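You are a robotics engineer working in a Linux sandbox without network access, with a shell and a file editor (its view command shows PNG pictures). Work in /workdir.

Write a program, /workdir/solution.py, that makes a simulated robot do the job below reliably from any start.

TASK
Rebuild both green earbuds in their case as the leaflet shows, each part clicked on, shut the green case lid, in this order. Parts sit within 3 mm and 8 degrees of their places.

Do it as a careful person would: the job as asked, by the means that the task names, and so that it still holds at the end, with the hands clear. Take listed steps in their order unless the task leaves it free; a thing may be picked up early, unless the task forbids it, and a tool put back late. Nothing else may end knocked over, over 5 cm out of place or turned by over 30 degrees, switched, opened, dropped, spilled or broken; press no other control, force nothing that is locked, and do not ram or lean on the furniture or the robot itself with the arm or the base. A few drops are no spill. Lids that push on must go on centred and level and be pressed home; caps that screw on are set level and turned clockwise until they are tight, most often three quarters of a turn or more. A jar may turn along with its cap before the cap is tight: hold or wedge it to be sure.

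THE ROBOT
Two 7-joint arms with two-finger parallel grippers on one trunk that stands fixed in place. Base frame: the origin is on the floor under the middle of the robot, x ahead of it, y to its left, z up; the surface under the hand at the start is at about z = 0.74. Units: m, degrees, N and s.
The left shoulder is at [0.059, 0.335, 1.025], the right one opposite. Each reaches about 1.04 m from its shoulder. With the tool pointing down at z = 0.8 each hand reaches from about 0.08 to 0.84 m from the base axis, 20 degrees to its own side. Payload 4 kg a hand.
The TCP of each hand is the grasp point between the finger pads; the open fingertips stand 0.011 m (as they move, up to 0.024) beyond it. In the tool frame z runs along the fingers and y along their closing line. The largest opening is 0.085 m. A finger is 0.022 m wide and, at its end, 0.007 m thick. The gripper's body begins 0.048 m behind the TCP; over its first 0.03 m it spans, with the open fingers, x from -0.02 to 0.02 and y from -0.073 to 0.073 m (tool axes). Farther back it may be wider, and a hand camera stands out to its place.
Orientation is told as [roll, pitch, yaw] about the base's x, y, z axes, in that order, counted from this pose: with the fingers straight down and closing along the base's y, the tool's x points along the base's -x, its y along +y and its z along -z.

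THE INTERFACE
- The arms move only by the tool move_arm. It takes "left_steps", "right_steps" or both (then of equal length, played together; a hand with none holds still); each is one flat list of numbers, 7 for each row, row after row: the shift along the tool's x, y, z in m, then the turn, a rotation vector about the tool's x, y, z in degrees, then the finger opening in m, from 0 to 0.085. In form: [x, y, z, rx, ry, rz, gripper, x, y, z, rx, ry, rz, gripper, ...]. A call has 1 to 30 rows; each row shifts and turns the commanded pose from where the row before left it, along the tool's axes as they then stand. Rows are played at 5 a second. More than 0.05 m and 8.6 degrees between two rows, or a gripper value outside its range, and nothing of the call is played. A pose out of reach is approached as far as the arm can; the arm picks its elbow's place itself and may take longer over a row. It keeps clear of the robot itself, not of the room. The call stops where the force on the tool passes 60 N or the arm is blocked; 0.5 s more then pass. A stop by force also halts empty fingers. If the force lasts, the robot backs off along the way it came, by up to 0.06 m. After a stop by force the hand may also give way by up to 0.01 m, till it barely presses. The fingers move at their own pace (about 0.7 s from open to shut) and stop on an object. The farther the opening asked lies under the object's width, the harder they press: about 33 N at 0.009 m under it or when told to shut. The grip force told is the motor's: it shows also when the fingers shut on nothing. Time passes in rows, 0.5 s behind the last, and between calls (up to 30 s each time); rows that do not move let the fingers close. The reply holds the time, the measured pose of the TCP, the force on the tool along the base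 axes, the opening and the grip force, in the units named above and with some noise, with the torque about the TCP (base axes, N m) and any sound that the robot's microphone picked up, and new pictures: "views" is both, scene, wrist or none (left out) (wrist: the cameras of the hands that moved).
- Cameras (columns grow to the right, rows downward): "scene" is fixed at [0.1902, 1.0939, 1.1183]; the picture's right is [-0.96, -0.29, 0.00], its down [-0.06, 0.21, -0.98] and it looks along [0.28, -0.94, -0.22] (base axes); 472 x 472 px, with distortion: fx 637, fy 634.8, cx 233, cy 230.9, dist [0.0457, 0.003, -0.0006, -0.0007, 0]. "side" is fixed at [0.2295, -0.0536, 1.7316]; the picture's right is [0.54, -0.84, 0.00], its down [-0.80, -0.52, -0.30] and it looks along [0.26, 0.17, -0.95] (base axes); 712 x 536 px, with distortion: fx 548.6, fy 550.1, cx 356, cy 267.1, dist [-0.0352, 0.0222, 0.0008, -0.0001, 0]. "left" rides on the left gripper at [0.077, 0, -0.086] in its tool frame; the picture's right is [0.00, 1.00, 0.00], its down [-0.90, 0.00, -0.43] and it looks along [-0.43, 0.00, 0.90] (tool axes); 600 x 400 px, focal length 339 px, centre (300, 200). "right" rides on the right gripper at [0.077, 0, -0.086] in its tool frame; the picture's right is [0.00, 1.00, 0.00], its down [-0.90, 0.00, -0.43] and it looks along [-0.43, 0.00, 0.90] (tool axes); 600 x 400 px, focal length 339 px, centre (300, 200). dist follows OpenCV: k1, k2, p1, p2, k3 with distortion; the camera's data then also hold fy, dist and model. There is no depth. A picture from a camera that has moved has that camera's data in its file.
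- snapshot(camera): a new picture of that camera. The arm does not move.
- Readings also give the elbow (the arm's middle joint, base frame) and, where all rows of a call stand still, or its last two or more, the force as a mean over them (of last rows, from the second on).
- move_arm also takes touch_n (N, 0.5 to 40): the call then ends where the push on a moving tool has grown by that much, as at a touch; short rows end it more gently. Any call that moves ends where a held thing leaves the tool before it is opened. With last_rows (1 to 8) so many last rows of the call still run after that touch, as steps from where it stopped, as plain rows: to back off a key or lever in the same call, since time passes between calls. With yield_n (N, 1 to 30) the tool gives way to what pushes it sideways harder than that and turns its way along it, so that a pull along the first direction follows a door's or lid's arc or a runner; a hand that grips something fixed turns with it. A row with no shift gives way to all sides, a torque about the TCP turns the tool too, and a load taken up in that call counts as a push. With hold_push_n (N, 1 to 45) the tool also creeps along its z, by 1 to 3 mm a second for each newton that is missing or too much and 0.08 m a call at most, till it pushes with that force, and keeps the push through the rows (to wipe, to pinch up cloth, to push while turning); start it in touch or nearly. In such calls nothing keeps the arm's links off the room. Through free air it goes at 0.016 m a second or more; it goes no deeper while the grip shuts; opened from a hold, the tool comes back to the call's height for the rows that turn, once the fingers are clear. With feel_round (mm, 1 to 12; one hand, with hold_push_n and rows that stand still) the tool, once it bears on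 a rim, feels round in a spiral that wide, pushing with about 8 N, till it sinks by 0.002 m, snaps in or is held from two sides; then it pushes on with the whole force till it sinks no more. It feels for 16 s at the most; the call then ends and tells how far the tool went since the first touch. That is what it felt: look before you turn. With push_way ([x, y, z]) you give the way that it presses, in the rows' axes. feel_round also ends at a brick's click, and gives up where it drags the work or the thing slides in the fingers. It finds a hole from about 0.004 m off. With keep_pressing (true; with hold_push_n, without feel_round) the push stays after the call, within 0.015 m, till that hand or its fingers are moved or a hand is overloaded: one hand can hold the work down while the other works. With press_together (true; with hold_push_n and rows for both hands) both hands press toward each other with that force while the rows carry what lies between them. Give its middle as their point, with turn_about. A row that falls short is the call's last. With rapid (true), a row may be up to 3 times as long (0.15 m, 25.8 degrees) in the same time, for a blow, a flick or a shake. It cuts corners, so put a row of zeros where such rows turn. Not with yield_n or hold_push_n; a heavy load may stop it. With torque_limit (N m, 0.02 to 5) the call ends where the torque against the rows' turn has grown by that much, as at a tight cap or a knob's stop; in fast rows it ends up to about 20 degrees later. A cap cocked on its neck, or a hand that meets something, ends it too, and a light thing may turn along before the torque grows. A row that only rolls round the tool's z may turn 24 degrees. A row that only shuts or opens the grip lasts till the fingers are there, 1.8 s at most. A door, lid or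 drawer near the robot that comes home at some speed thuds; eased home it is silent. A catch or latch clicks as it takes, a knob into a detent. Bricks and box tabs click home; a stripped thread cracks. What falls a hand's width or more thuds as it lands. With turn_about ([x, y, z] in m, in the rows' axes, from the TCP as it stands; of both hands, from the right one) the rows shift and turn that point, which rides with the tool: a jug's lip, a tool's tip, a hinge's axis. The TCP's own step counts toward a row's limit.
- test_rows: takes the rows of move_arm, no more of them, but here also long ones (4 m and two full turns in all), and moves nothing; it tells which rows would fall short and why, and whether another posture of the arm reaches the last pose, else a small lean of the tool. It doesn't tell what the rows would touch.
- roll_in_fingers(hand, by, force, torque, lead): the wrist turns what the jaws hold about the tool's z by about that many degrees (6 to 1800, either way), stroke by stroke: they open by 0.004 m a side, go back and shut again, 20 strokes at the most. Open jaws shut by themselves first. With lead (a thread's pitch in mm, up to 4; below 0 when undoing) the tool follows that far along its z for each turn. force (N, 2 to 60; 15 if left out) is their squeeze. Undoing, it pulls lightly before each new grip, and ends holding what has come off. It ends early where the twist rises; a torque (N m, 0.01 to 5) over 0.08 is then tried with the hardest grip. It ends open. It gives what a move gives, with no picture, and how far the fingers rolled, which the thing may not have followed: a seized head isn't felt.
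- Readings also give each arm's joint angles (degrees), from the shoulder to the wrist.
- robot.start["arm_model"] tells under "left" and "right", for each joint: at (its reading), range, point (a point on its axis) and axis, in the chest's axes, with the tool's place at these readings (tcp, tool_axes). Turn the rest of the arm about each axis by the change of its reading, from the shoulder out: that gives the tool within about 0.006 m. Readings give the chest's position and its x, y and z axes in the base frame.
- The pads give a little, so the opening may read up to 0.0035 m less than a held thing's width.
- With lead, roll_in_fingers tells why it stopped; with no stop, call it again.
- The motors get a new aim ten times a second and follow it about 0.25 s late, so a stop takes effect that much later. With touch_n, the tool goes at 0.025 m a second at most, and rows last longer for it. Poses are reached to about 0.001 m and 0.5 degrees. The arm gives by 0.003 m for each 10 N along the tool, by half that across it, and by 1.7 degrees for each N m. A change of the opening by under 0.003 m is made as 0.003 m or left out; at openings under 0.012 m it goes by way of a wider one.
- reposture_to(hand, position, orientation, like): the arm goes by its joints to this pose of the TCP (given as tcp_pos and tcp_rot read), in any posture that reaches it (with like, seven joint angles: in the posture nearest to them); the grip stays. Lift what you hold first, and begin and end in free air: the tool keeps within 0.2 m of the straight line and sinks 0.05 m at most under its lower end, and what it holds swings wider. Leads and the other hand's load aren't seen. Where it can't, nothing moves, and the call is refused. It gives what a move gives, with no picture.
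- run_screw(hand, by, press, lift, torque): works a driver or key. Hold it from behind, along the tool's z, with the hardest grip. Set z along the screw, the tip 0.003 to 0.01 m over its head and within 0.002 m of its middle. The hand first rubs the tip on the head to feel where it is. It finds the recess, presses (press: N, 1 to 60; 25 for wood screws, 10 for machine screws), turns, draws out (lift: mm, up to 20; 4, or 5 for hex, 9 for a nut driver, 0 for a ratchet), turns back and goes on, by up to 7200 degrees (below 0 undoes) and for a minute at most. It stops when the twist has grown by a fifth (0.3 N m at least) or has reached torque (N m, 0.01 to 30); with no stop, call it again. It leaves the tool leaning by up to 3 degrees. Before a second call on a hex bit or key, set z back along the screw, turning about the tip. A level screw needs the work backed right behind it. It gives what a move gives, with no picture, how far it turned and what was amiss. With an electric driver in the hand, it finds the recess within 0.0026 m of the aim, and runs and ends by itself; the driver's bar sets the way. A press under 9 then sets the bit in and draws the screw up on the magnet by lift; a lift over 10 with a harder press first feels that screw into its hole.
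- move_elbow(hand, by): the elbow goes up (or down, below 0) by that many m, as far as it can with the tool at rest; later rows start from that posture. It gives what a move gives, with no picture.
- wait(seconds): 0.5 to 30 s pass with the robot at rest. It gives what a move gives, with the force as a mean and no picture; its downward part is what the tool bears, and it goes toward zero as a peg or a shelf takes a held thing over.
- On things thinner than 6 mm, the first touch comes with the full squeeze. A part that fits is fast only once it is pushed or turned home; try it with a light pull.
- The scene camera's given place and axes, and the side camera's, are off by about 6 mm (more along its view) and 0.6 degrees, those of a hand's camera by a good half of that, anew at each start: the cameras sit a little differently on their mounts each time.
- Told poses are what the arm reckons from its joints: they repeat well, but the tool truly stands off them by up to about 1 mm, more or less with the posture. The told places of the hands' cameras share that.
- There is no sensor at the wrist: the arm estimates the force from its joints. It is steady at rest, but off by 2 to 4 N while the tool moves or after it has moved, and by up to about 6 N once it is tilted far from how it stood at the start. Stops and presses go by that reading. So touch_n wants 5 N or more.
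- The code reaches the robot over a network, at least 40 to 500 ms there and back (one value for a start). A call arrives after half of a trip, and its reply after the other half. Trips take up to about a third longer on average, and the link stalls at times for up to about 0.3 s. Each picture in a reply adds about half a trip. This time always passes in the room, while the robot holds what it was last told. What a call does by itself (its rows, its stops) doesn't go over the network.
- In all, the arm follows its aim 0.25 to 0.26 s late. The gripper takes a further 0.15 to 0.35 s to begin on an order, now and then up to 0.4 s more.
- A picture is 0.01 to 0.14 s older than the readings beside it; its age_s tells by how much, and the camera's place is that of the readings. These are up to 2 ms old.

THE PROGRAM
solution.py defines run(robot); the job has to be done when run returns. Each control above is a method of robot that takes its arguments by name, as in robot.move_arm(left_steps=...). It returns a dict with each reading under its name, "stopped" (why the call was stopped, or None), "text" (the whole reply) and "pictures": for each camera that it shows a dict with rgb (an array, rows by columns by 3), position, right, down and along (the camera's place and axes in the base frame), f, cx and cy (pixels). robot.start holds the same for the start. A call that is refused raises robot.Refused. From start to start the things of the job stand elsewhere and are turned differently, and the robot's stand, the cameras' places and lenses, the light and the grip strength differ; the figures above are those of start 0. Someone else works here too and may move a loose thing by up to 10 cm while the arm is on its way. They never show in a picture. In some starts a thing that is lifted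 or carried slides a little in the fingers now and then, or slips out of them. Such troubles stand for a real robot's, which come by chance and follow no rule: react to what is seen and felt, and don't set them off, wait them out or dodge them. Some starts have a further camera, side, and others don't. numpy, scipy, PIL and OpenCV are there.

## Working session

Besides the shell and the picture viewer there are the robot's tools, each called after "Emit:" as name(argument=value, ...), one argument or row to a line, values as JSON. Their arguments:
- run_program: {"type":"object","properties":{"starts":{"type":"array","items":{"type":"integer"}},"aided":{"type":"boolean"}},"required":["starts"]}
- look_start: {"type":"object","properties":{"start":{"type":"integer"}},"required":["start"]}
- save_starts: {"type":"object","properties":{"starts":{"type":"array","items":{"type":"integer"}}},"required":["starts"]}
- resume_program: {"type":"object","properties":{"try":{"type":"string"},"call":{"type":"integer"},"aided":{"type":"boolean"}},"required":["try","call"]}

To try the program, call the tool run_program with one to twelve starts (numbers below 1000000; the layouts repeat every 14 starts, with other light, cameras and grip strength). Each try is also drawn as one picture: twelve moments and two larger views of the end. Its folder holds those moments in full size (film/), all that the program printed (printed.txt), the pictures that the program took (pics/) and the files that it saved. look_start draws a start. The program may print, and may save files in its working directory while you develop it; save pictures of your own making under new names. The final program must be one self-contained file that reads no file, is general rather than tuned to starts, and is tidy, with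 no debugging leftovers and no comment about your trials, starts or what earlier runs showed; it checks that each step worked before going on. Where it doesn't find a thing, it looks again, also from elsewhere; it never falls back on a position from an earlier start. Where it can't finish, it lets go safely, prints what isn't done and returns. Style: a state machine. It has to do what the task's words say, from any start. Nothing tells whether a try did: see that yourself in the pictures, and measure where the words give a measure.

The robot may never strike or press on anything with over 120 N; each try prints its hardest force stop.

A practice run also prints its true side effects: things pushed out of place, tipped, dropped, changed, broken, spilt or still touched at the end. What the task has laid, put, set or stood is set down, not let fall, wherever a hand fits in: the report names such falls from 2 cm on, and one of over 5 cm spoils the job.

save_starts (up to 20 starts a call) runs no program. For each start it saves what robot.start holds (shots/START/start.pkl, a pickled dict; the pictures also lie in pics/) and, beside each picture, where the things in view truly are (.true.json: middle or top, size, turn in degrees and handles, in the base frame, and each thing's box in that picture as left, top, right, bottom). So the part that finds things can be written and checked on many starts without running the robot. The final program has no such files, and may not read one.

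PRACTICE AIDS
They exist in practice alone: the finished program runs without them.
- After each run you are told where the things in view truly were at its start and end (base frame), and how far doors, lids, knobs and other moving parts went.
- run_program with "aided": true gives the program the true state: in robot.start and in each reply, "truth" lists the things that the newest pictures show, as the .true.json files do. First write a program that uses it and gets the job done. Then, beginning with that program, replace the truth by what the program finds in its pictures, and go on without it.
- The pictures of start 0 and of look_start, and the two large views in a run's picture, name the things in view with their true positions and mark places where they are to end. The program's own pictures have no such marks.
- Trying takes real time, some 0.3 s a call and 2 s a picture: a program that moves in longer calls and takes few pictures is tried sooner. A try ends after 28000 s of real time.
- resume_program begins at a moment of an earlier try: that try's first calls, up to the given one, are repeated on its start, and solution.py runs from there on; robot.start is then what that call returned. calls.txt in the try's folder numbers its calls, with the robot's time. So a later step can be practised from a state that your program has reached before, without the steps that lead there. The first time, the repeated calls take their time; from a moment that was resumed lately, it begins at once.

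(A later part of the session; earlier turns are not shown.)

View /workdir/v/a.png

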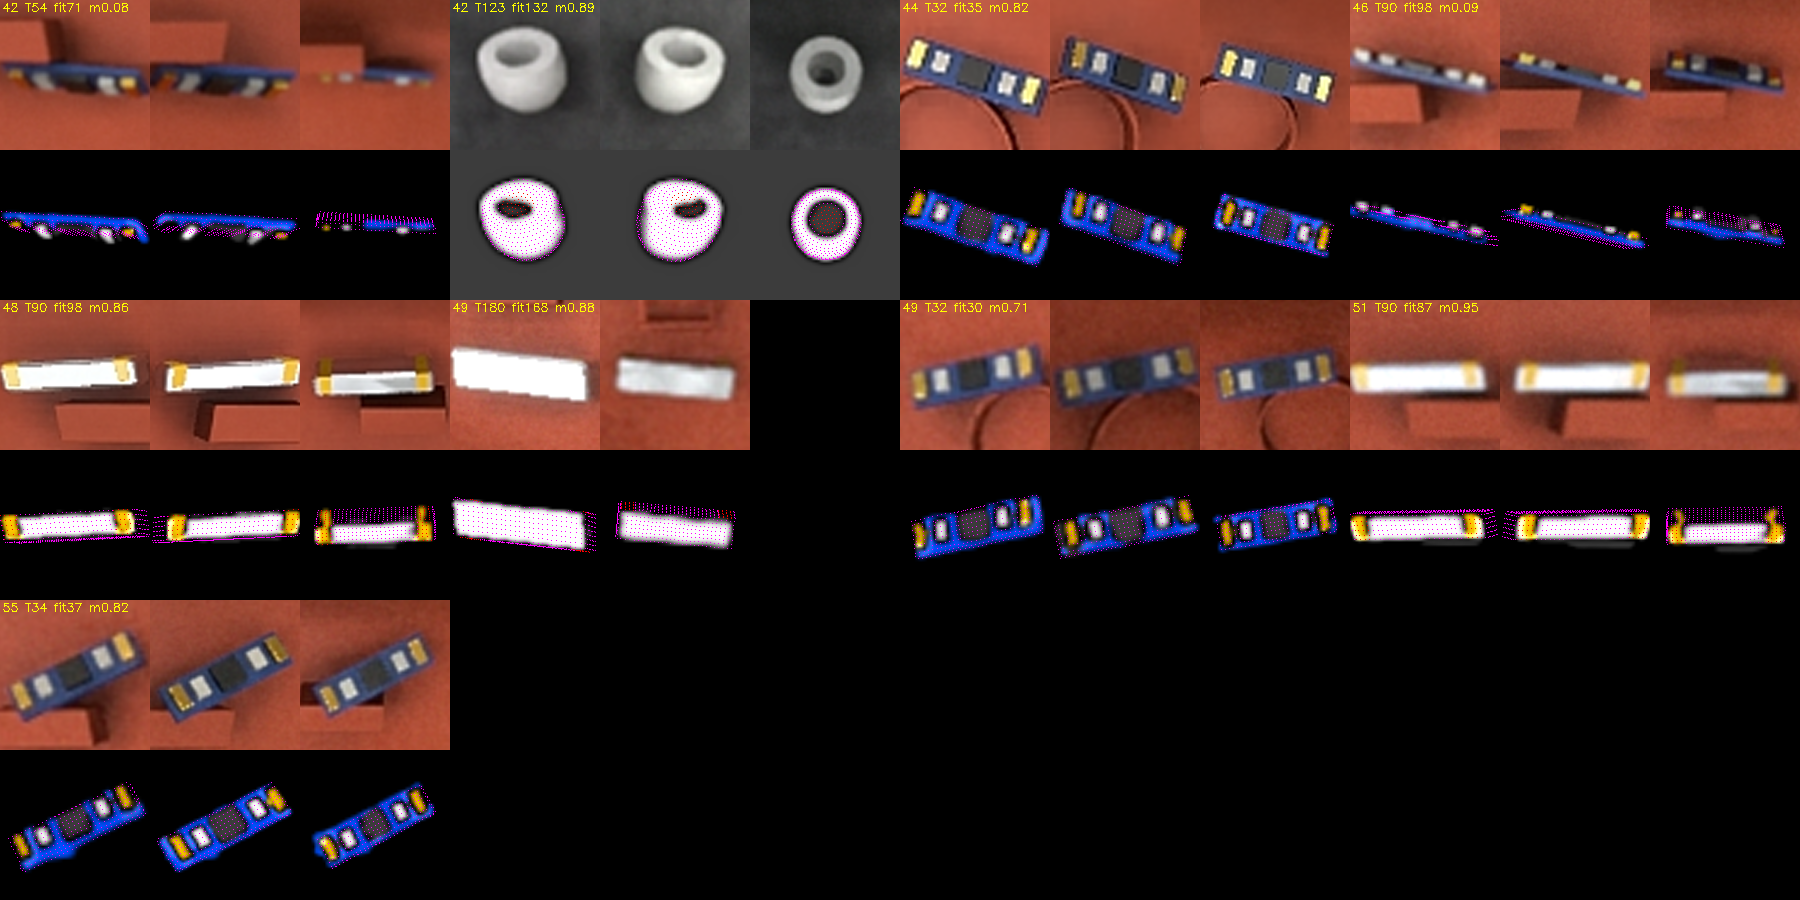

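```bash
cd /workdir; ls -la . src dev v | head -120; cat src/a_hand.py
```

```text
.:
total 48
drwxr-xr-x  9 agent agent  4096 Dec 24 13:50 .
drwxr-xr-x 22 root  root   4096 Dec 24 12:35 ..
drwxr-xr-x  2 agent agent  4096 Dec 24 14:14 dev
drwxr-xr-x  2 agent agent  4096 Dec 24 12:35 pics
drwxr-xr-x 44 agent agent  4096 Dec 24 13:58 runs
drwxr-xr-x 16 agent agent  4096 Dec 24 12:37 shots
-rw-r--r--  1 agent agent 10003 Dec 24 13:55 solution.py
drwxr-xr-x  2 agent agent  4096 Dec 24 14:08 src
drwxr-xr-x  3 agent agent  4096 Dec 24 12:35 start0
drwxr-xr-x  2 agent agent  4096 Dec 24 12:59 v

dev:
total 132
drwxr-xr-x 2 agent agent 4096 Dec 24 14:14 .
drwxr-xr-x 9 agent agent 4096 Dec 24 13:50 ..
-rw-r--r-- 1 agent agent 2359 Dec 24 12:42 ba.py
-rw-r--r-- 1 agent agent 2630 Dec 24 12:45 base.py
-rw-r--r-- 1 agent agent  805 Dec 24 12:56 cal.pkl
-rw-r--r-- 1 agent agent 2388 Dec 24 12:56 cal.py
-rw-r--r-- 1 agent agent 3112 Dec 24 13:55 collect.py
-rw-r--r-- 1 agent agent  665 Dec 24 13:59 data.py
-rw-r--r-- 1 agent agent 4132 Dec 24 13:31 e1.py
-rw-r--r-- 1 agent agent 1555 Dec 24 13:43 e2.py
-rw-r--r-- 1 agent agent 1674 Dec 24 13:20 e3.py
-rw-r--r-- 1 agent agent 1904 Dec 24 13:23 e4.py
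-rw-r--r-- 1 agent agent 1909 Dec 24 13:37 e5.py
-rw-r--r-- 1 agent agent 3970 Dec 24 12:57 fing.py
-rw-r--r-- 1 agent agent 2399 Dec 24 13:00 fing2.py
-rw-r--r-- 1 agent agent  805 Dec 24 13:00 fx.pkl
-rw-r--r-- 1 agent agent 4014 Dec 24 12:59 glob_fit.py
-rw-r--r-- 1 agent agent 2762 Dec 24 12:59 gx0.pkl
-rw-r--r-- 1 agent agent 2762 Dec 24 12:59 gx1.pkl
-rw-r--r-- 1 agent agent  976 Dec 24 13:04 lay.py
-rw-r--r-- 1 agent agent 3402 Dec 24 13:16 m1.py
-rw-r--r-- 1 agent agent  540 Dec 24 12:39 mos.py
-rw-r--r-- 1 agent agent 1036 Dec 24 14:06 off.py
-rw-r--r-- 1 agent agent 1803 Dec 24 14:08 prep.py
-rw-r--r-- 1 agent agent  971 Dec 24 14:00 t1.py
-rw-r--r-- 1 agent agent 1017 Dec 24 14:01 t2.py
-rw-r--r-- 1 agent agent 1462 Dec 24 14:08 t3.py
-rw-r--r-- 1 agent agent 1266 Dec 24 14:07 t4.py
-rw-r--r-- 1 agent agent 2606 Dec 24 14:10 t5.py
-rw-r--r-- 1 agent agent 2676 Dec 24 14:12 t6.py
-rw-r--r-- 1 agent agent  785 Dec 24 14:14 t7.py
-rw-r--r-- 1 agent agent  176 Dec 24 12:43 x0.npy

src:
total 40
drwxr-xr-x 2 agent agent  4096 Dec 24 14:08 .
drwxr-xr-x 9 agent agent  4096 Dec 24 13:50 ..
-rw-r--r-- 1 agent agent  6938 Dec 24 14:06 a_hand.py
-rw-r--r-- 1 agent agent  6628 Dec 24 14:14 b_things.py
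-rw-r--r-- 1 agent agent 14220 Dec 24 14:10 c_see.py

v:
total 16776
drwxr-xr-x 2 agent agent    4096 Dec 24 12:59 .
drwxr-xr-x 9 agent agent    4096 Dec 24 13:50 ..
-rw-r--r-- 1 agent agent  908054 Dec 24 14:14 a.png
-rw-r--r-- 1 agent agent 4949026 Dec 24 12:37 all_left.png
-rw-r--r-- 1 agent agent 5241997 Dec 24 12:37 all_right.png
-rw-r--r-- 1 agent agent 3577145 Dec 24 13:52 b.png
-rw-r--r-- 1 agent agent 1147652 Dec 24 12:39 c.png
-rw-r--r-- 1 agent agent 1323472 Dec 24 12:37 leaf.png
-rw-r--r-- 1 agent agent     999 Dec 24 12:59 o0.txt
-rw-r--r-- 1 agent agent    1004 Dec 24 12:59 o1.txt
"""Rebuilds two earbuds in their case, step by step as on the leaflet, and shuts the lid.

Lengths are in mm and angles in degrees. A pose of a hand is (x, y, z, yaw, pitch): the point
between the shut fingertips, the turn about the vertical and the lean about the closing line.
"""
from collections import namedtuple
from itertools import product

import cv2
import numpy as np
from scipy.ndimage import gaussian_filter1d
from scipy.optimize import least_squares, minimize
from scipy.spatial import ConvexHull
from scipy.spatial.transform import Rotation

# ---------------------------------------------------------------------------------- the hands

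TIP = 24.6                  # shut fingertips beyond the TCP
PAD_HALF, PAD_THICK = 11.0, 6.6
WIDE_OPEN = 85.0
SHOULDER = np.array([59.0, 335.0, 1025.0])
WRIST_BEHIND, ARM_REACH = 335.0, 728.0
YAW_RANGE = (-20.0, 285.0)  # of the left hand; the right one mirrors it
STIFFNESS = 1.85            # N for each mm that the aim lies under the fingertips
UP = np.array([0.0, 0.0, 1.0])
STILL = [0.0] * 6


class Setback(Exception):
    """A step did not go as meant; the text tells what was seen or felt."""


def spin(axis, degrees):
    return Rotation.from_euler(axis, degrees, degrees=True).as_matrix()


def unit(vectors):
    return vectors / np.maximum(np.linalg.norm(vectors, axis=-1, keepdims=True), 1e-9)


def wrap(degrees, period=360.0):
    return (degrees + period / 2) % period - period / 2


def attitude(yaw, pitch=0.0):
    """The tool's axes. A negative pitch lowers the side that bears the camera."""
    c, s = np.cos(np.radians(yaw)), np.sin(np.radians(yaw))
    a, b = np.cos(np.radians(pitch)), np.sin(np.radians(pitch))
    return np.array([[-c * a, -s, -c * b], [-s * a, c, -s * b], [b, 0.0, -a]])


def pose_at(point, yaw, pitch=0.0):
    return np.array([*point, yaw, pitch], float)


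def shifted(pose, by):
    return pose + [*by, 0.0, 0.0]


def drawn_back(opening):
    """How far the fingertips fall back along their arc at this opening."""
    return 57.15 - np.sqrt(57.15 ** 2 - (opening / 2 - 5.8) ** 2)


def between(start, end, step):
    """Evenly spaced poses after start, up to end, that one row each can reach."""
    span = end - start
    count = int(max(np.linalg.norm(span[:3]) / step, (abs(span[3]) + abs(span[4])) / 8.2)) + 1
    return [start + span * i / count for i in range(1, count + 1)]


class Hand:
    def __init__(self, robot, side):
        self.robot, self.side = robot, side
        self.sign = 1 if side == 'left' else -1
        self.shoulder = SHOULDER * [1, self.sign, 1]
        self.asked = WIDE_OPEN
        self.sounds = ''
        self.read(robot.start)
        picture = robot.start['pictures'][side]
        self.told_lens_axes = self.axes.T @ picture_axes(picture)
        self.lens_axes = self.told_lens_axes
        self.lens_place = self.axes.T @ (1000 * np.array(picture['position']) - self.pose[:3])

    def read(self, reply):
        self.reply = reply
        self.axes = spin('xyz', reply[self.side + '_tcp_rot']) @ attitude(0)
        self.tcp = 1000 * np.array(reply[self.side + '_tcp_pos'])
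        yaw = np.degrees(np.arctan2(-self.axes[0, 1], self.axes[1, 1]))
        pitch = np.degrees(np.arctan2(self.axes[2, 0], -self.axes[2, 2]))
        self.pose = pose_at(self.tcp + TIP * self.axes[:, 2], self.own_yaw(yaw), pitch)
        self.push = reply[self.side + '_wrist_force'][2]
        self.opening = 1000 * reply[self.side + '_opening']
        self.squeeze = reply[self.side + '_grip_force']
        self.sounds += str(reply.get('heard') or '') + ' '

    def own_yaw(self, yaw):
        """The same heading, counted along the wrist's range."""
        middle = self.sign * np.mean(YAW_RANGE)
        return middle + wrap(yaw - middle)

    def reaches(self, pose):
        wrist = pose[:3] - WRIST_BEHIND * attitude(*pose[3:])[:, 2]
        return (YAW_RANGE[0] <= self.sign * pose[3] <= YAW_RANGE[1]
                and np.linalg.norm(wrist - self.shoulder) < ARM_REACH)

    def rows(self, poses, step):
        rows, last, tcp, axes = [], self.pose, self.tcp, self.axes
        for goal in poses:
            for last in between(last, goal, step):
                new_axes = attitude(*last[3:])
                new_tcp = last[:3] - TIP * new_axes[:, 2]
                turn = Rotation.from_matrix(axes.T @ new_axes).as_rotvec(degrees=True)
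                rows.append([*(axes.T @ (new_tcp - tcp)), *turn])
                tcp, axes = new_tcp, new_axes
        return rows

    def steps(self, rows):
        flat = [(*np.divide(row[:3], 1000), *row[3:], self.asked / 1000) for row in rows]
        return {self.side + '_steps': [float(value) for row in flat for value in row]}

    def play(self, rows, **options):
        """Plays the rows; tells whether they ran to their end."""
        for first in range(0, len(rows), 30):
            self.read(self.robot.move_arm(**self.steps(rows[first:first + 30]), **options))
            if self.reply['stopped']:
                return False
        return True

    def go(self, *poses, step=42.0, **options):
        if not self.play(self.rows(poses, step) + [STILL], **options):
            raise Setback(self.reply['stopped'])
        if np.linalg.norm((self.pose - poses[-1])[:3]) > 5:
            raise Setback(f'the {self.side} arm fell short')

    def settle(self, pose, across=0.35, along=0.35):
        """Comes at the pose again and again: each arrival scatters, and tiny steps are lost."""
        if np.abs(pose - self.pose).max() > 1.5:
            self.go(pose, step=12.0)
        for attempt in range(8):
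            miss = pose - self.pose
            if np.hypot(*miss[:2]) < across and abs(miss[2]) < along and np.abs(miss[3:]).max() < 0.6:
                return
            turn = Rotation.from_matrix(self.axes.T @ attitude(*pose[3:])).as_rotvec(degrees=True)
            gain = max(0.35, 0.8 / (attempt + 1)) if np.abs(miss[:3]).max() < 0.8 else 0.9
            rise = self.axes.T @ (2.5 * UP)
            self.play([[*(rise + gain * self.axes.T @ miss[:3]), *(gain * turn)], [*-rise, 0, 0, 0], STILL])

    def nudge(self, by, rest=2):
        """Shifts the aim, whether or not the fingers can follow."""
        self.play([[*(self.axes.T @ by), 0, 0, 0]] + [STILL] * rest)

    def touch(self, depth):
        """Goes down until something is met; tells whether that happened."""
        if self.play(self.rows([shifted(self.pose, -depth * UP)], 1.0), touch_n=6):
            return False
        self.nudge(-1.1 * UP)
        return True

    def jaws(self, opening):
        self.asked = opening
        self.play([STILL])
        self.play([STILL] * 2)

    def picture(self):
        self.play([STILL], views='wrist')
        return self.reply['pictures'][self.side]


def picture_axes(picture):
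    axes = np.array([picture['right'], picture['down'], picture['along']]).T
    return Rotation.from_matrix(axes).as_matrix()
```

```bash
cd /workdir; cat src/b_things.py
```

```text
# ------------------------------------------------------------------------------------ the things

BENCH = 740.0
MAT_TOP, RIM_TOP = BENCH + 4.0, BENCH + 13.0
MAT_SIZE = np.array([180.0, 380.0])
CASE_ON_MAT = np.array([15.0, 0.0, 0.0])
CASE_SIZE, CASE_CORNER = np.array([58.4, 62.2]), 13.0
HINGE = np.array([30.0, 0.0, 13.0])
LID_DEPTH, LID_OPEN = 22.0, 106.0
WELLS = (13.5, -13.5)
HEAD_X, STEM_X = -11.3, 11.0

GREEN, PALE, GOLD, BLUE, DARK, LIGHT, GREY, METAL = range(8)   # metal is pale where it faces up
GRAIN = 0.7


def spread(low, high, gap):
    count = max(1, int(round((high - low) / gap)))
    return low + (np.arange(count) + 0.5) * (high - low) / count


def rounded_outline(size, corner, gap):
    """Points round a rectangle with rounded corners, about its middle."""
    angles = np.radians(np.linspace(0, 90, 12))
    arcs = []
    for quarter in range(4):
        ways = np.c_[np.cos(angles + quarter * np.pi / 2), np.sin(angles + quarter * np.pi / 2)]
        arcs.append(np.sign(ways.sum(0)) * (size / 2 - corner) + corner * ways)
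    ring = np.vstack(arcs + arcs[:1])[:4 * len(angles) + 1]
    lengths = np.r_[0, np.cumsum(np.linalg.norm(np.diff(ring, axis=0), axis=1))]
    ticks = spread(0, lengths[-1], gap)
    return np.c_[np.interp(ticks, lengths, ring[:, 0]), np.interp(ticks, lengths, ring[:, 1])]


def raised(outline, *heights):
    return np.vstack([np.c_[outline, np.full(len(outline), height)] for height in heights])


def solid(core, profile, x=0.0):
    """Patches (place, normal times area, colour) of a rectangle with a profile swept round it.

    The profile goes up the outside in steps of (overhang, height, colour from there on).
    """
    core = np.array(core, float)
    face = np.array(list(product(*[spread(-s / 2, s / 2, GRAIN) for s in core])))
    patches = [(*place, z, 0, 0, side * np.prod(core) / len(face), colour)
               for side, (_, z, colour) in ((-1, profile[0]), (1, profile[-1])) for place in face]
    for (r0, z0, colour), (r1, z1, _) in zip(profile, profile[1:]):
        shares = spread(0, 1, GRAIN / np.hypot(r1 - r0, z1 - z0))
        for share in shares:
            r, z = r0 + share * (r1 - r0), z0 + share * (z1 - z0)
            ring = rounded_outline(core + 2 * r, r, GRAIN)
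            steps = (np.roll(ring, -1, 0) - np.roll(ring, 1, 0)) / (2 * len(shares))
            patches += [(*place, z, dy * (z1 - z0), -dx * (z1 - z0), np.hypot(dx, dy) * (r0 - r1), colour)
                        for place, (dx, dy) in zip(ring, steps)]
    return np.array(patches) + [x, 0, 0, 0, 0, 0, 0]


def block(size, colour, x=0.0, z=0.0):
    return solid(size[:2], [(0, z, colour), (0, z + size[2], colour)], x)


def body_shape():
    stem = solid((21.0, 5.6), [(0, 0, GREEN), (1.4, 0, GREEN), (2.2, 2, GREEN), (2.2, 4.2, GREEN), (0, 4.2, GREEN)], -0.9)
    head = solid((0, 0), [(0, 0, GREEN), (8.3, 0, GREEN), (9.1, 2, GREEN), (9.1, 5.5, GREEN), (0, 5.5, GREEN)], HEAD_X - STEM_X)
    return np.vstack([stem, head])


def battery_shape():
    pieces = [block((14.8, 5.8, 4.1), METAL)]
    for side in (-1, 1):
        pieces += [block((2.4, 5.8, 4.1), GOLD, side * 8.6), block((0.5, 5.8, 4.1), METAL, side * 10.05)]
    patches = np.vstack(pieces)
    patches[patches[:, 5] < 0, 6] = METAL
    return patches[(np.abs(patches[:, 3]) < 0.3) | (np.abs(patches[:, 0]) > 10.2)]


def board_shape():
    plate = block((20.5, 5.9, 1.6), BLUE)
    fitted = [(0.0, (4.9, 4.9, 0.6), GREY)]
    for side in (-1, 1):
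        fitted += [(side * 4.95, (2.2, 3.1, 0.7), LIGHT), (side * 8.5, (1.8, 4.1, 0.6), LIGHT)]
    pieces = []
    for x, size, colour in fitted:
        piece = block(size, colour, x, 1.6)
        pieces.append(piece[piece[:, 5] > 0])
        covered = (np.abs(plate[:, :2] - [x, 0]) < np.divide(size[:2], 2)).all(1) & (plate[:, 5] > 0)
        plate = plate[~covered]
    return np.vstack([plate] + pieces)


def stem_lid_shape():
    return solid((20.2, 5.3), [(0, 0, GREEN), (1.5, 0, GREEN), (2, 1.5, GREEN), (2, 5, GREEN), (1.3, 5.8, GREEN), (0, 6, GREEN)])


def speaker_shape():
    return solid((0, 0), [(0, 0, METAL), (6.1, 0, METAL), (6.1, 6.3, METAL), (5.1, 6.3, GOLD), (0, 6.3, GOLD)])


def dome_shape():
    return solid((0, 0), [(0, 0, GREEN), (8.9, 0, GREEN), (8.9, 2.2, GREEN), (8.5, 5.7, GREEN), (6.9, 8.7, GREEN),
                          (4.4, 10.7, GREEN), (2.8, 11.3, GREY), (2.8, 12.5, GREY), (0, 12.5, GREY)])


def ear_tip_shape():
    return solid((0, 0), [(0, 0, DARK), (2.6, 0, PALE), (5.3, 0, PALE), (6.2, 2.7, PALE), (5.9, 5, PALE), (4.8, 6.8, PALE),
                          (3.0, 8.1, PALE), (1.8, 8.5, DARK), (0, 8.5, DARK)])


class Kind:
    """A sort of part. Its origin lies under the spot where it is gripped, its x runs along it."""

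    def __init__(self, name, patches, symmetry, rolls):
        self.name, self.symmetry, self.rolls = name, symmetry, rolls
        self.points = patches[:, :3].astype(np.float32)
        self.normals = patches[:, 3:6].astype(np.float32)
        self.metal = patches[:, 6] == METAL
        self.colours = np.where(self.metal, PALE, patches[:, 6]).astype(int)
        self.hull = self.points[ConvexHull(self.points).vertices]
        self.middle = (self.hull.min(0) + self.hull.max(0)) / 2
        self.size = np.ptp(self.hull, axis=0)
        self.round = symmetry == 0
        self.green = GREEN in self.colours


BODY = Kind('earbud body', body_shape(), 360, (0,))
BATTERY = Kind('stick battery', battery_shape(), 180, (0, 90, 180))
BOARD = Kind('stem board', board_shape(), 180, (0, 90, 180))
STEM_LID = Kind('stem lid', stem_lid_shape(), 180, (0, 90))
SPEAKER = Kind('speaker', speaker_shape(), 0, (0, 90, 180))
DOME = Kind('dome', dome_shape(), 0, (0, 120))
EAR_TIP = Kind('ear tip', ear_tip_shape(), 0, (0, 120, 180))
LEAFLET_ORDER = (BODY, BATTERY, BOARD, STEM_LID, SPEAKER, DOME, EAR_TIP)


class Frame(namedtuple('Frame', 'place axes')):
    def out(self, points):
        return np.asarray(points) @ self.axes.T + self.place

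    def into(self, points):
        return (np.asarray(points) - self.place) @ self.axes

    @property
    def yaw(self):
        return np.degrees(np.arctan2(self.axes[1, 0], self.axes[0, 0]))

    @property
    def tilt(self):
        return np.degrees(np.arccos(np.clip(self.axes[2, 2], -1, 1)))


def on_bench(x, y, yaw):
    return Frame(np.array([x, y, BENCH]), spin('z', yaw))


def lid_points(angle):
    """The walls of the case's lid, in the case's frame."""
    shut = raised(rounded_outline(CASE_SIZE, CASE_CORNER, 3.0), *(HINGE[2] + np.linspace(0, LID_DEPTH, 6)))
    return (shut - HINGE) @ spin('y', angle).T + HINGE
```

```bash
cd /workdir; cat src/c_see.py
```

```text
# ---------------------------------------------------------------------------------------- seeing

FOCUS, CENTRE = 339.2, np.array([299.5, 199.5])
MAT_COLOUR, BENCH_COLOUR = np.array([170.0, 77.0, 55.0]), np.array([70.0, 70.0, 70.0])


def grown(mask, radius):
    """The mask dilated by radius, or eroded if that is below 0."""
    disc = cv2.getStructuringElement(cv2.MORPH_ELLIPSE, (2 * abs(radius) + 1,) * 2)
    return (cv2.dilate if radius > 0 else cv2.erode)(mask.astype(np.uint8), disc) > 0


def blobs(mask, least):
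    """The connected pieces of a mask with at least that many cells, largest first."""
    count, labels, stats, _ = cv2.connectedComponentsWithStats(mask.astype(np.uint8))
    order = sorted(range(1, count), key=lambda i: -stats[i, cv2.CC_STAT_AREA])
    return [labels == i for i in order if stats[i, cv2.CC_STAT_AREA] >= least]


def sampled(image, pixels):
    return cv2.remap(image, pixels.astype(np.float32), None, cv2.INTER_LINEAR)


def to_pixels(seen):
    return CENTRE + FOCUS * seen[..., :2] / np.maximum(seen[..., 2:], 5.0)


def coverage(rgb, core):
    """The share of each pixel that the colour of the core covers, against what lies round it."""
    def mean_over(mask):
        weight = cv2.GaussianBlur(mask.astype(np.float32), (0, 0), 2.0)
        return cv2.GaussianBlur(rgb * mask[..., None], (0, 0), 2.0) / (weight[..., None] + 1e-9)

    inner, outer = grown(core, -1), grown(core, 1)
    own = mean_over(inner + np.float32(0.05) * core)
    other = mean_over(~grown(core, 2) + np.float32(0.02) * ~core)
    share = np.sum((rgb - other) * (own - other), 2) / (np.sum((own - other) ** 2, 2) + 1)
    return np.where(grown(core, -2), 1, np.clip(share, 0, 1) * grown(outer, 1))


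class Shot:
    """A picture of a hand's camera, with the place that it was taken from."""

    def __init__(self, hand, picture=None):
        picture = picture or hand.picture()
        self.rgb = picture['rgb'].astype(np.float32)
        axes = picture_axes(picture) @ hand.told_lens_axes.T
        self.tool = Frame(hand.tcp + TIP * axes[:, 2], axes)
        self.lens = Frame(self.tool.out(hand.lens_place), axes @ hand.lens_axes)
        self.opening = hand.opening
        self.hidden = np.zeros(self.rgb.shape[:2], bool)
        for side in (-1, 1):
            inner, back = self.opening / 2, drawn_back(self.opening)
            for half, outer, near, far in ((PAD_HALF, PAD_THICK, 0, 38), (15, 34, 33, 60), (21, 34, 48, 85)):
                corners = product((-half, half), (side * inner, side * (inner + outer)), (-back - near, -back - far))
                self.hidden |= self.outline(self.tool.out(list(corners)))
        self.hidden = grown(self.hidden, 1)

    def pixels(self, points):
        return to_pixels(self.lens.into(points))

    def outline(self, points):
        mask = np.zeros(self.rgb.shape[:2], np.uint8)
        hull = cv2.convexHull(np.round(16 * self.pixels(points)).astype(np.int32))
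        return cv2.fillConvexPoly(mask, hull, 1, shift=4) > 0

    def ground(self, pixels, height):
        rays = np.concatenate([(pixels - CENTRE) / FOCUS, np.ones_like(pixels[..., :1])], -1) @ self.lens.axes.T
        return self.lens.place + rays * (height - self.lens.place[2]) / np.minimum(rays[..., 2:], -0.05)

    def shows(self, points):
        return sampled((~self.hidden).astype(np.float32), self.pixels(points)[None])[0] > 0.99

    def sort_colours(self, mat):
        """Evens out light and colour cast against the mat and the bench, then tells the colours apart."""
        rows, columns = np.indices(self.hidden.shape)
        self.on_mat = mat.into(self.ground(np.dstack([columns, rows]), MAT_TOP))[..., :2]
        inside = (np.abs(self.on_mat) < MAT_SIZE / 2).all(2)
        expected = np.where(inside[..., None], MAT_COLOUR, BENCH_COLOUR)
        ratio = self.rgb / expected
        plain = ~self.hidden & (np.abs(np.log(ratio + 1e-3)).max(2) < 0.4) & (np.abs(self.on_mat) < 330).all(2)
        gain = np.median(ratio[plain], 0) if plain.sum() > 500 else np.ones(3)
        glare = np.clip((self.rgb.max(2, keepdims=True) - 235) / 20, 0, 1)
        self.even = (self.rgb / (gain + glare * (gain.mean() - gain))).astype(np.float32)
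        red, green, blue = cv2.split(cv2.GaussianBlur(self.even, (0, 0), 0.6))
        greenness = (green - red) / (green + red + 20)
        yellowness = green - blue - 0.25 * (red - green)
        is_green = (greenness > 0.05) & (yellowness > 5)
        is_green |= grown(grown(is_green, 6), -6) & (green > 150) & (greenness > -0.05)
        is_gold = (yellowness > 20) & ~grown(is_green, 2)
        is_blue = (yellowness < -16) & (green < 150)
        is_grey = (greenness > -0.12) & ~(is_green | is_gold | is_blue)
        is_pale = is_grey & (green > 112) & ~grown(is_green, 1)
        is_dark = is_grey & (green <= 112)
        self.cores = [is_green, is_pale, is_gold, is_blue, is_dark, is_pale | is_gold, is_grey]
        self.bare = ~(is_green | is_gold | is_blue | is_pale | is_dark & inside)

    def evidence(self, point):
        """For each colour, from -1 to 1, how well the pixels round the point show it; 0 where hidden."""
        half = int(FOCUS * 48 / np.linalg.norm(point - self.lens.place))
        corner = np.clip(self.pixels(point) - half, 0, np.array(self.hidden.shape[::-1]) - 8).astype(int)
        window = np.s_[corner[1]:corner[1] + 2 * half, corner[0]:corner[0] + 2 * half]
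        layers = [2 * coverage(self.even[window], core[window]) - 1 for core in self.cores]
        layers = [cv2.GaussianBlur((layer * ~self.hidden[window]).astype(np.float32), (0, 0), 0.7) for layer in layers]
        return Evidence(self.lens, corner - 1, np.pad(layers, ((0, 0), (1, 1), (1, 1))))


Evidence = namedtuple('Evidence', 'lens corner layers')
Part = namedtuple('Part', 'kind frame score match')


def strongest_edges(rgb, pixels, normals, reach):
    """Where, and how strongly, the colour changes most along each normal."""
    steps = np.arange(-reach - 1, reach + 1.01, 0.25)
    lines = pixels[:, None] + steps[:, None] * normals[:, None]
    along = normals[:, None, ::-1] * [-1, 1]
    profile = sum(sampled(rgb, lines + k * along) for k in (-1, 0, 1)) / 3
    change = gaussian_filter1d(np.linalg.norm(profile[:, 8:] - profile[:, :-8], axis=2), 1.5, axis=1)
    steps, rows = steps[4:-4], np.arange(len(pixels))
    peak = np.argmax(change * np.exp(-(steps / reach) ** 2 / 2), 1)
    for _ in range(4):
        peak = np.clip(peak, 1, len(steps) - 2)
        before, best, after = (change[rows, peak + k] for k in (-1, 0, 1))
        found = steps[peak] + 0.25 * np.clip((before - after) / np.minimum(2 * (before - 2 * best + after), -1e-6), -1, 1)
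        peak = peak + np.argmax([before, best, after], 0) - 1
    return pixels + found[:, None] * normals, best


def fit_edges(shots, drawn, values, reaches, trust):
    """Finds the values at which the edges drawn(shot, values) lie on those of the pictures.

    An edge is a pair of pixels close together. Also gives the share of the edges that were found.
    """
    start = values
    for reach in reaches:
        targets = []
        for shot in shots:
            pixels, onward = drawn(shot, values)
            normals = unit(onward - pixels)[:, ::-1] * [1, -1]
            found, strength = strongest_edges(shot.rgb, pixels, normals, reach)
            targets.append((shot, found, normals * np.clip(strength / 40, 0, 1)[:, None]))

        def misses(trial):
            return np.concatenate([np.sum((drawn(shot, trial)[0] - found) * normals, 1)
                                   for shot, found, normals in targets] + [(trial - start) * trust])

        values = least_squares(misses, values, loss='cauchy', f_scale=reach / 6).x
    weights = np.concatenate([np.linalg.norm(normals, axis=1) for _, _, normals in targets])
    return values, np.mean((np.abs(misses(values)[:len(weights)]) < 0.7 * weights) & (weights > 0.25))


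def finger_edges(opening):
    """Points on the outline of the finger pads, and points just beside them, in the tool's frame."""
    inner, outer, tip = opening / 2 + 0.09, opening / 2 + 6.59, -4.03 - drawn_back(opening)
    top, half = tip - 33.95, 11.04
    lines = [((half, inner + 1.5, tip), (half, outer, tip), 5), ((half, outer, tip), (half, outer + 0.12, top), 14),
             ((-11, inner, tip - 2), (-11, inner, top), 14), ((half, inner + 2, top), (half, outer, top), 4)]
    shares = [np.linspace(0.12, 0.88, count)[:, None] for _, _, count in lines]
    return [np.vstack([(np.add(a, (share + ahead) * np.subtract(b, a))) * [1, side, 1]
                       for (a, b, _), share in zip(lines, shares) for side in (-1, 1)]) for ahead in (0, 0.01)]


def fit_lens(hand, shots):
    """Corrects the camera's mount until the fingers show where they are."""
    def mount(values):
        return Frame(hand.lens_place + values[3:], hand.lens_axes @ spin('xyz', values[:3]))

    def drawn(shot, values):
        return [to_pixels(mount(values).into(points)) for points in finger_edges(shot.opening)]

    shifts = np.array(list(product(np.arange(-6, 6.1, 0.75), np.arange(-6, 6.1, 0.75), np.arange(-15, 15.1, 1.5))))
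    lined_up = 0
    for shot in shots:
        redness = cv2.GaussianBlur(np.clip(shot.rgb[..., 0] - shot.rgb[..., 1], 20, 50), (0, 0), 2.0)
        seen = mount(np.zeros(6)).into(finger_edges(shot.opening)[0])
        lined_up += sampled(np.hypot(*np.gradient(redness)), to_pixels(seen - shifts[:, None])).sum(1)
    start = np.r_[0, 0, 0, hand.lens_axes @ shifts[np.argmax(lined_up)]]
    values, share = fit_edges(shots, drawn, start, (5, 4, 3, 2, 2), np.repeat([0.5, 0.03], 3))
    return mount(values), share


def fit_outline(shots, ring, guess, reaches, keep):
    """The frame on the bench in which the kept points of a ring lie on edges of the pictures."""
    ends = ring, ring + 0.02 * (np.roll(ring, -1, 0) - np.roll(ring, 1, 0))
    kept = {shot: keep & shot.shows(guess.out(ring)) for shot in shots}

    def drawn(shot, values):
        return [shot.pixels(on_bench(*values).out(points[kept[shot]])) for points in ends]

    shots = [shot for shot in shots if kept[shot].sum() > 8]
    if not shots:
        return guess, 0.0
    values, share = fit_edges(shots, drawn, np.array([*guess.place[:2], guess.yaw]), reaches, 0.02)
    return on_bench(*values), share


def red_patch(shot):
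    """The outline on the bench of the largest red patch of a picture, if there is one."""
    red, green, blue = cv2.split(cv2.GaussianBlur(shot.rgb, (0, 0), 1.0))
    for patch in blobs((red > 1.6 * green + 5) & (red > 1.6 * blue) & (green < 2.2 * blue), 2500):
        return shot.ground(np.argwhere(patch)[::7, ::-1], MAT_TOP)[:, :2].astype(np.float32)


def agreement(kind, places, turns, views):
    """The area, in square mm a view, that speaks for each pose less that which speaks against it; and their sum."""
    score, area = 0.0, 0.0
    skyward = np.clip(2.5 * turns[:, 2].astype(np.float32) @ unit(kind.normals).T - 0.75, 0, 1)
    weights = np.where(kind.metal, skyward, np.float32(1))
    for lens, corner, layers in views:
        axes = np.swapaxes(lens.axes.T @ turns, 1, 2).astype(np.float32)
        seen = kind.points @ axes + lens.into(places).astype(np.float32)[:, None]
        eyes = np.einsum('kij,ki->kj', turns, unit(lens.place - places)).astype(np.float32)
        facing = weights * np.maximum(eyes @ kind.normals.T, 0)
        pixels = np.clip(to_pixels(seen) - corner, 0, np.array(layers.shape[:0:-1]) - 1)
        pixels[..., 1] += kind.colours * layers.shape[1]
        shown = facing * sampled(layers.reshape(-1, layers.shape[2]), pixels)
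        score, area = score + shown.sum(1), area + np.abs(shown).sum(1)
    return score / len(views), area / len(views)


def climb(kind, views, poses, start, steps):
    """Betters the values that poses(values) turns into places and turns, until the pictures agree best."""
    probes = np.vstack([np.zeros(len(start)), np.diag(steps), -np.diag(steps)])

    def cost(scaled):
        places, turns, penalty = poses(start + scaled * steps + probes)
        costs = penalty - agreement(kind, places, turns, views)[0]
        return float(costs[0]), (costs[1:len(start) + 1] - costs[len(start) + 1:]).astype(float) / 2

    best = minimize(cost, np.zeros(len(start)), jac=True, method='L-BFGS-B',
                    options={'maxfun': 40, 'ftol': 1e-4, 'gtol': 0.01, 'maxls': 5})
    places, turns, _ = poses((start + best.x * steps)[None])
    score, area = agreement(kind, places, turns, views)
    return Part(kind, Frame(places[0], turns[0]), -best.fun, score[0] / max(area[0], 15.0))


def lowest(kind, turns):
    return (turns[:, 2] @ kind.hull.T).min(1)


def fit_lying(kind, views, point, floor, tilt=0.0, reach=3.0):
    """The best pose near the point for a part that lies on the floor, rolled over by tilt."""
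    def poses(values):
        turns = spin('z', values[:, 2:]) @ spin('x', tilt)
        places = np.c_[values[:, :2] - (turns @ kind.middle)[:, :2], floor - lowest(kind, turns)]
        return places, turns, 0.0

    period = kind.symmetry if tilt in (0, 180) else 360
    offsets = np.linspace(-reach, reach, 3)
    trials = np.array(list(product(point[0] + offsets, point[1] + offsets, np.arange(0, max(period, 1), 20.0))))
    start = trials[np.argmax(agreement(kind, *poses(trials)[:2], views[:2])[0])]
    return climb(kind, views, poses, start, np.array([0.25, 0.25, 1.5]))


def fit_free(part, views, floor, roll=0.0):
    """The best pose near that of the part, however it leans."""
    kind, middle = part.kind, part.frame.out(part.kind.middle)
    axes = part.frame.axes @ spin('x', roll)
    middle[2] = max(middle[2], floor - lowest(kind, axes[None])[0] + (axes @ kind.middle)[2])

    def poses(values):
        turns = axes @ Rotation.from_rotvec(values[:, 3:], degrees=True).as_matrix()
        places = values[:, :3] - turns @ kind.middle
        sunk = np.maximum(floor - 0.3 - places[:, 2] - lowest(kind, turns), 0)
        return places, turns, 10 * sunk ** 2

    steps = np.array([0.25, 0.25, 0.35, *np.degrees(0.7 / np.hypot(np.roll(kind.size, 1), np.roll(kind.size, 2)))])
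    return climb(kind, views, poses, np.r_[middle, 0, 0, 0], steps)
```

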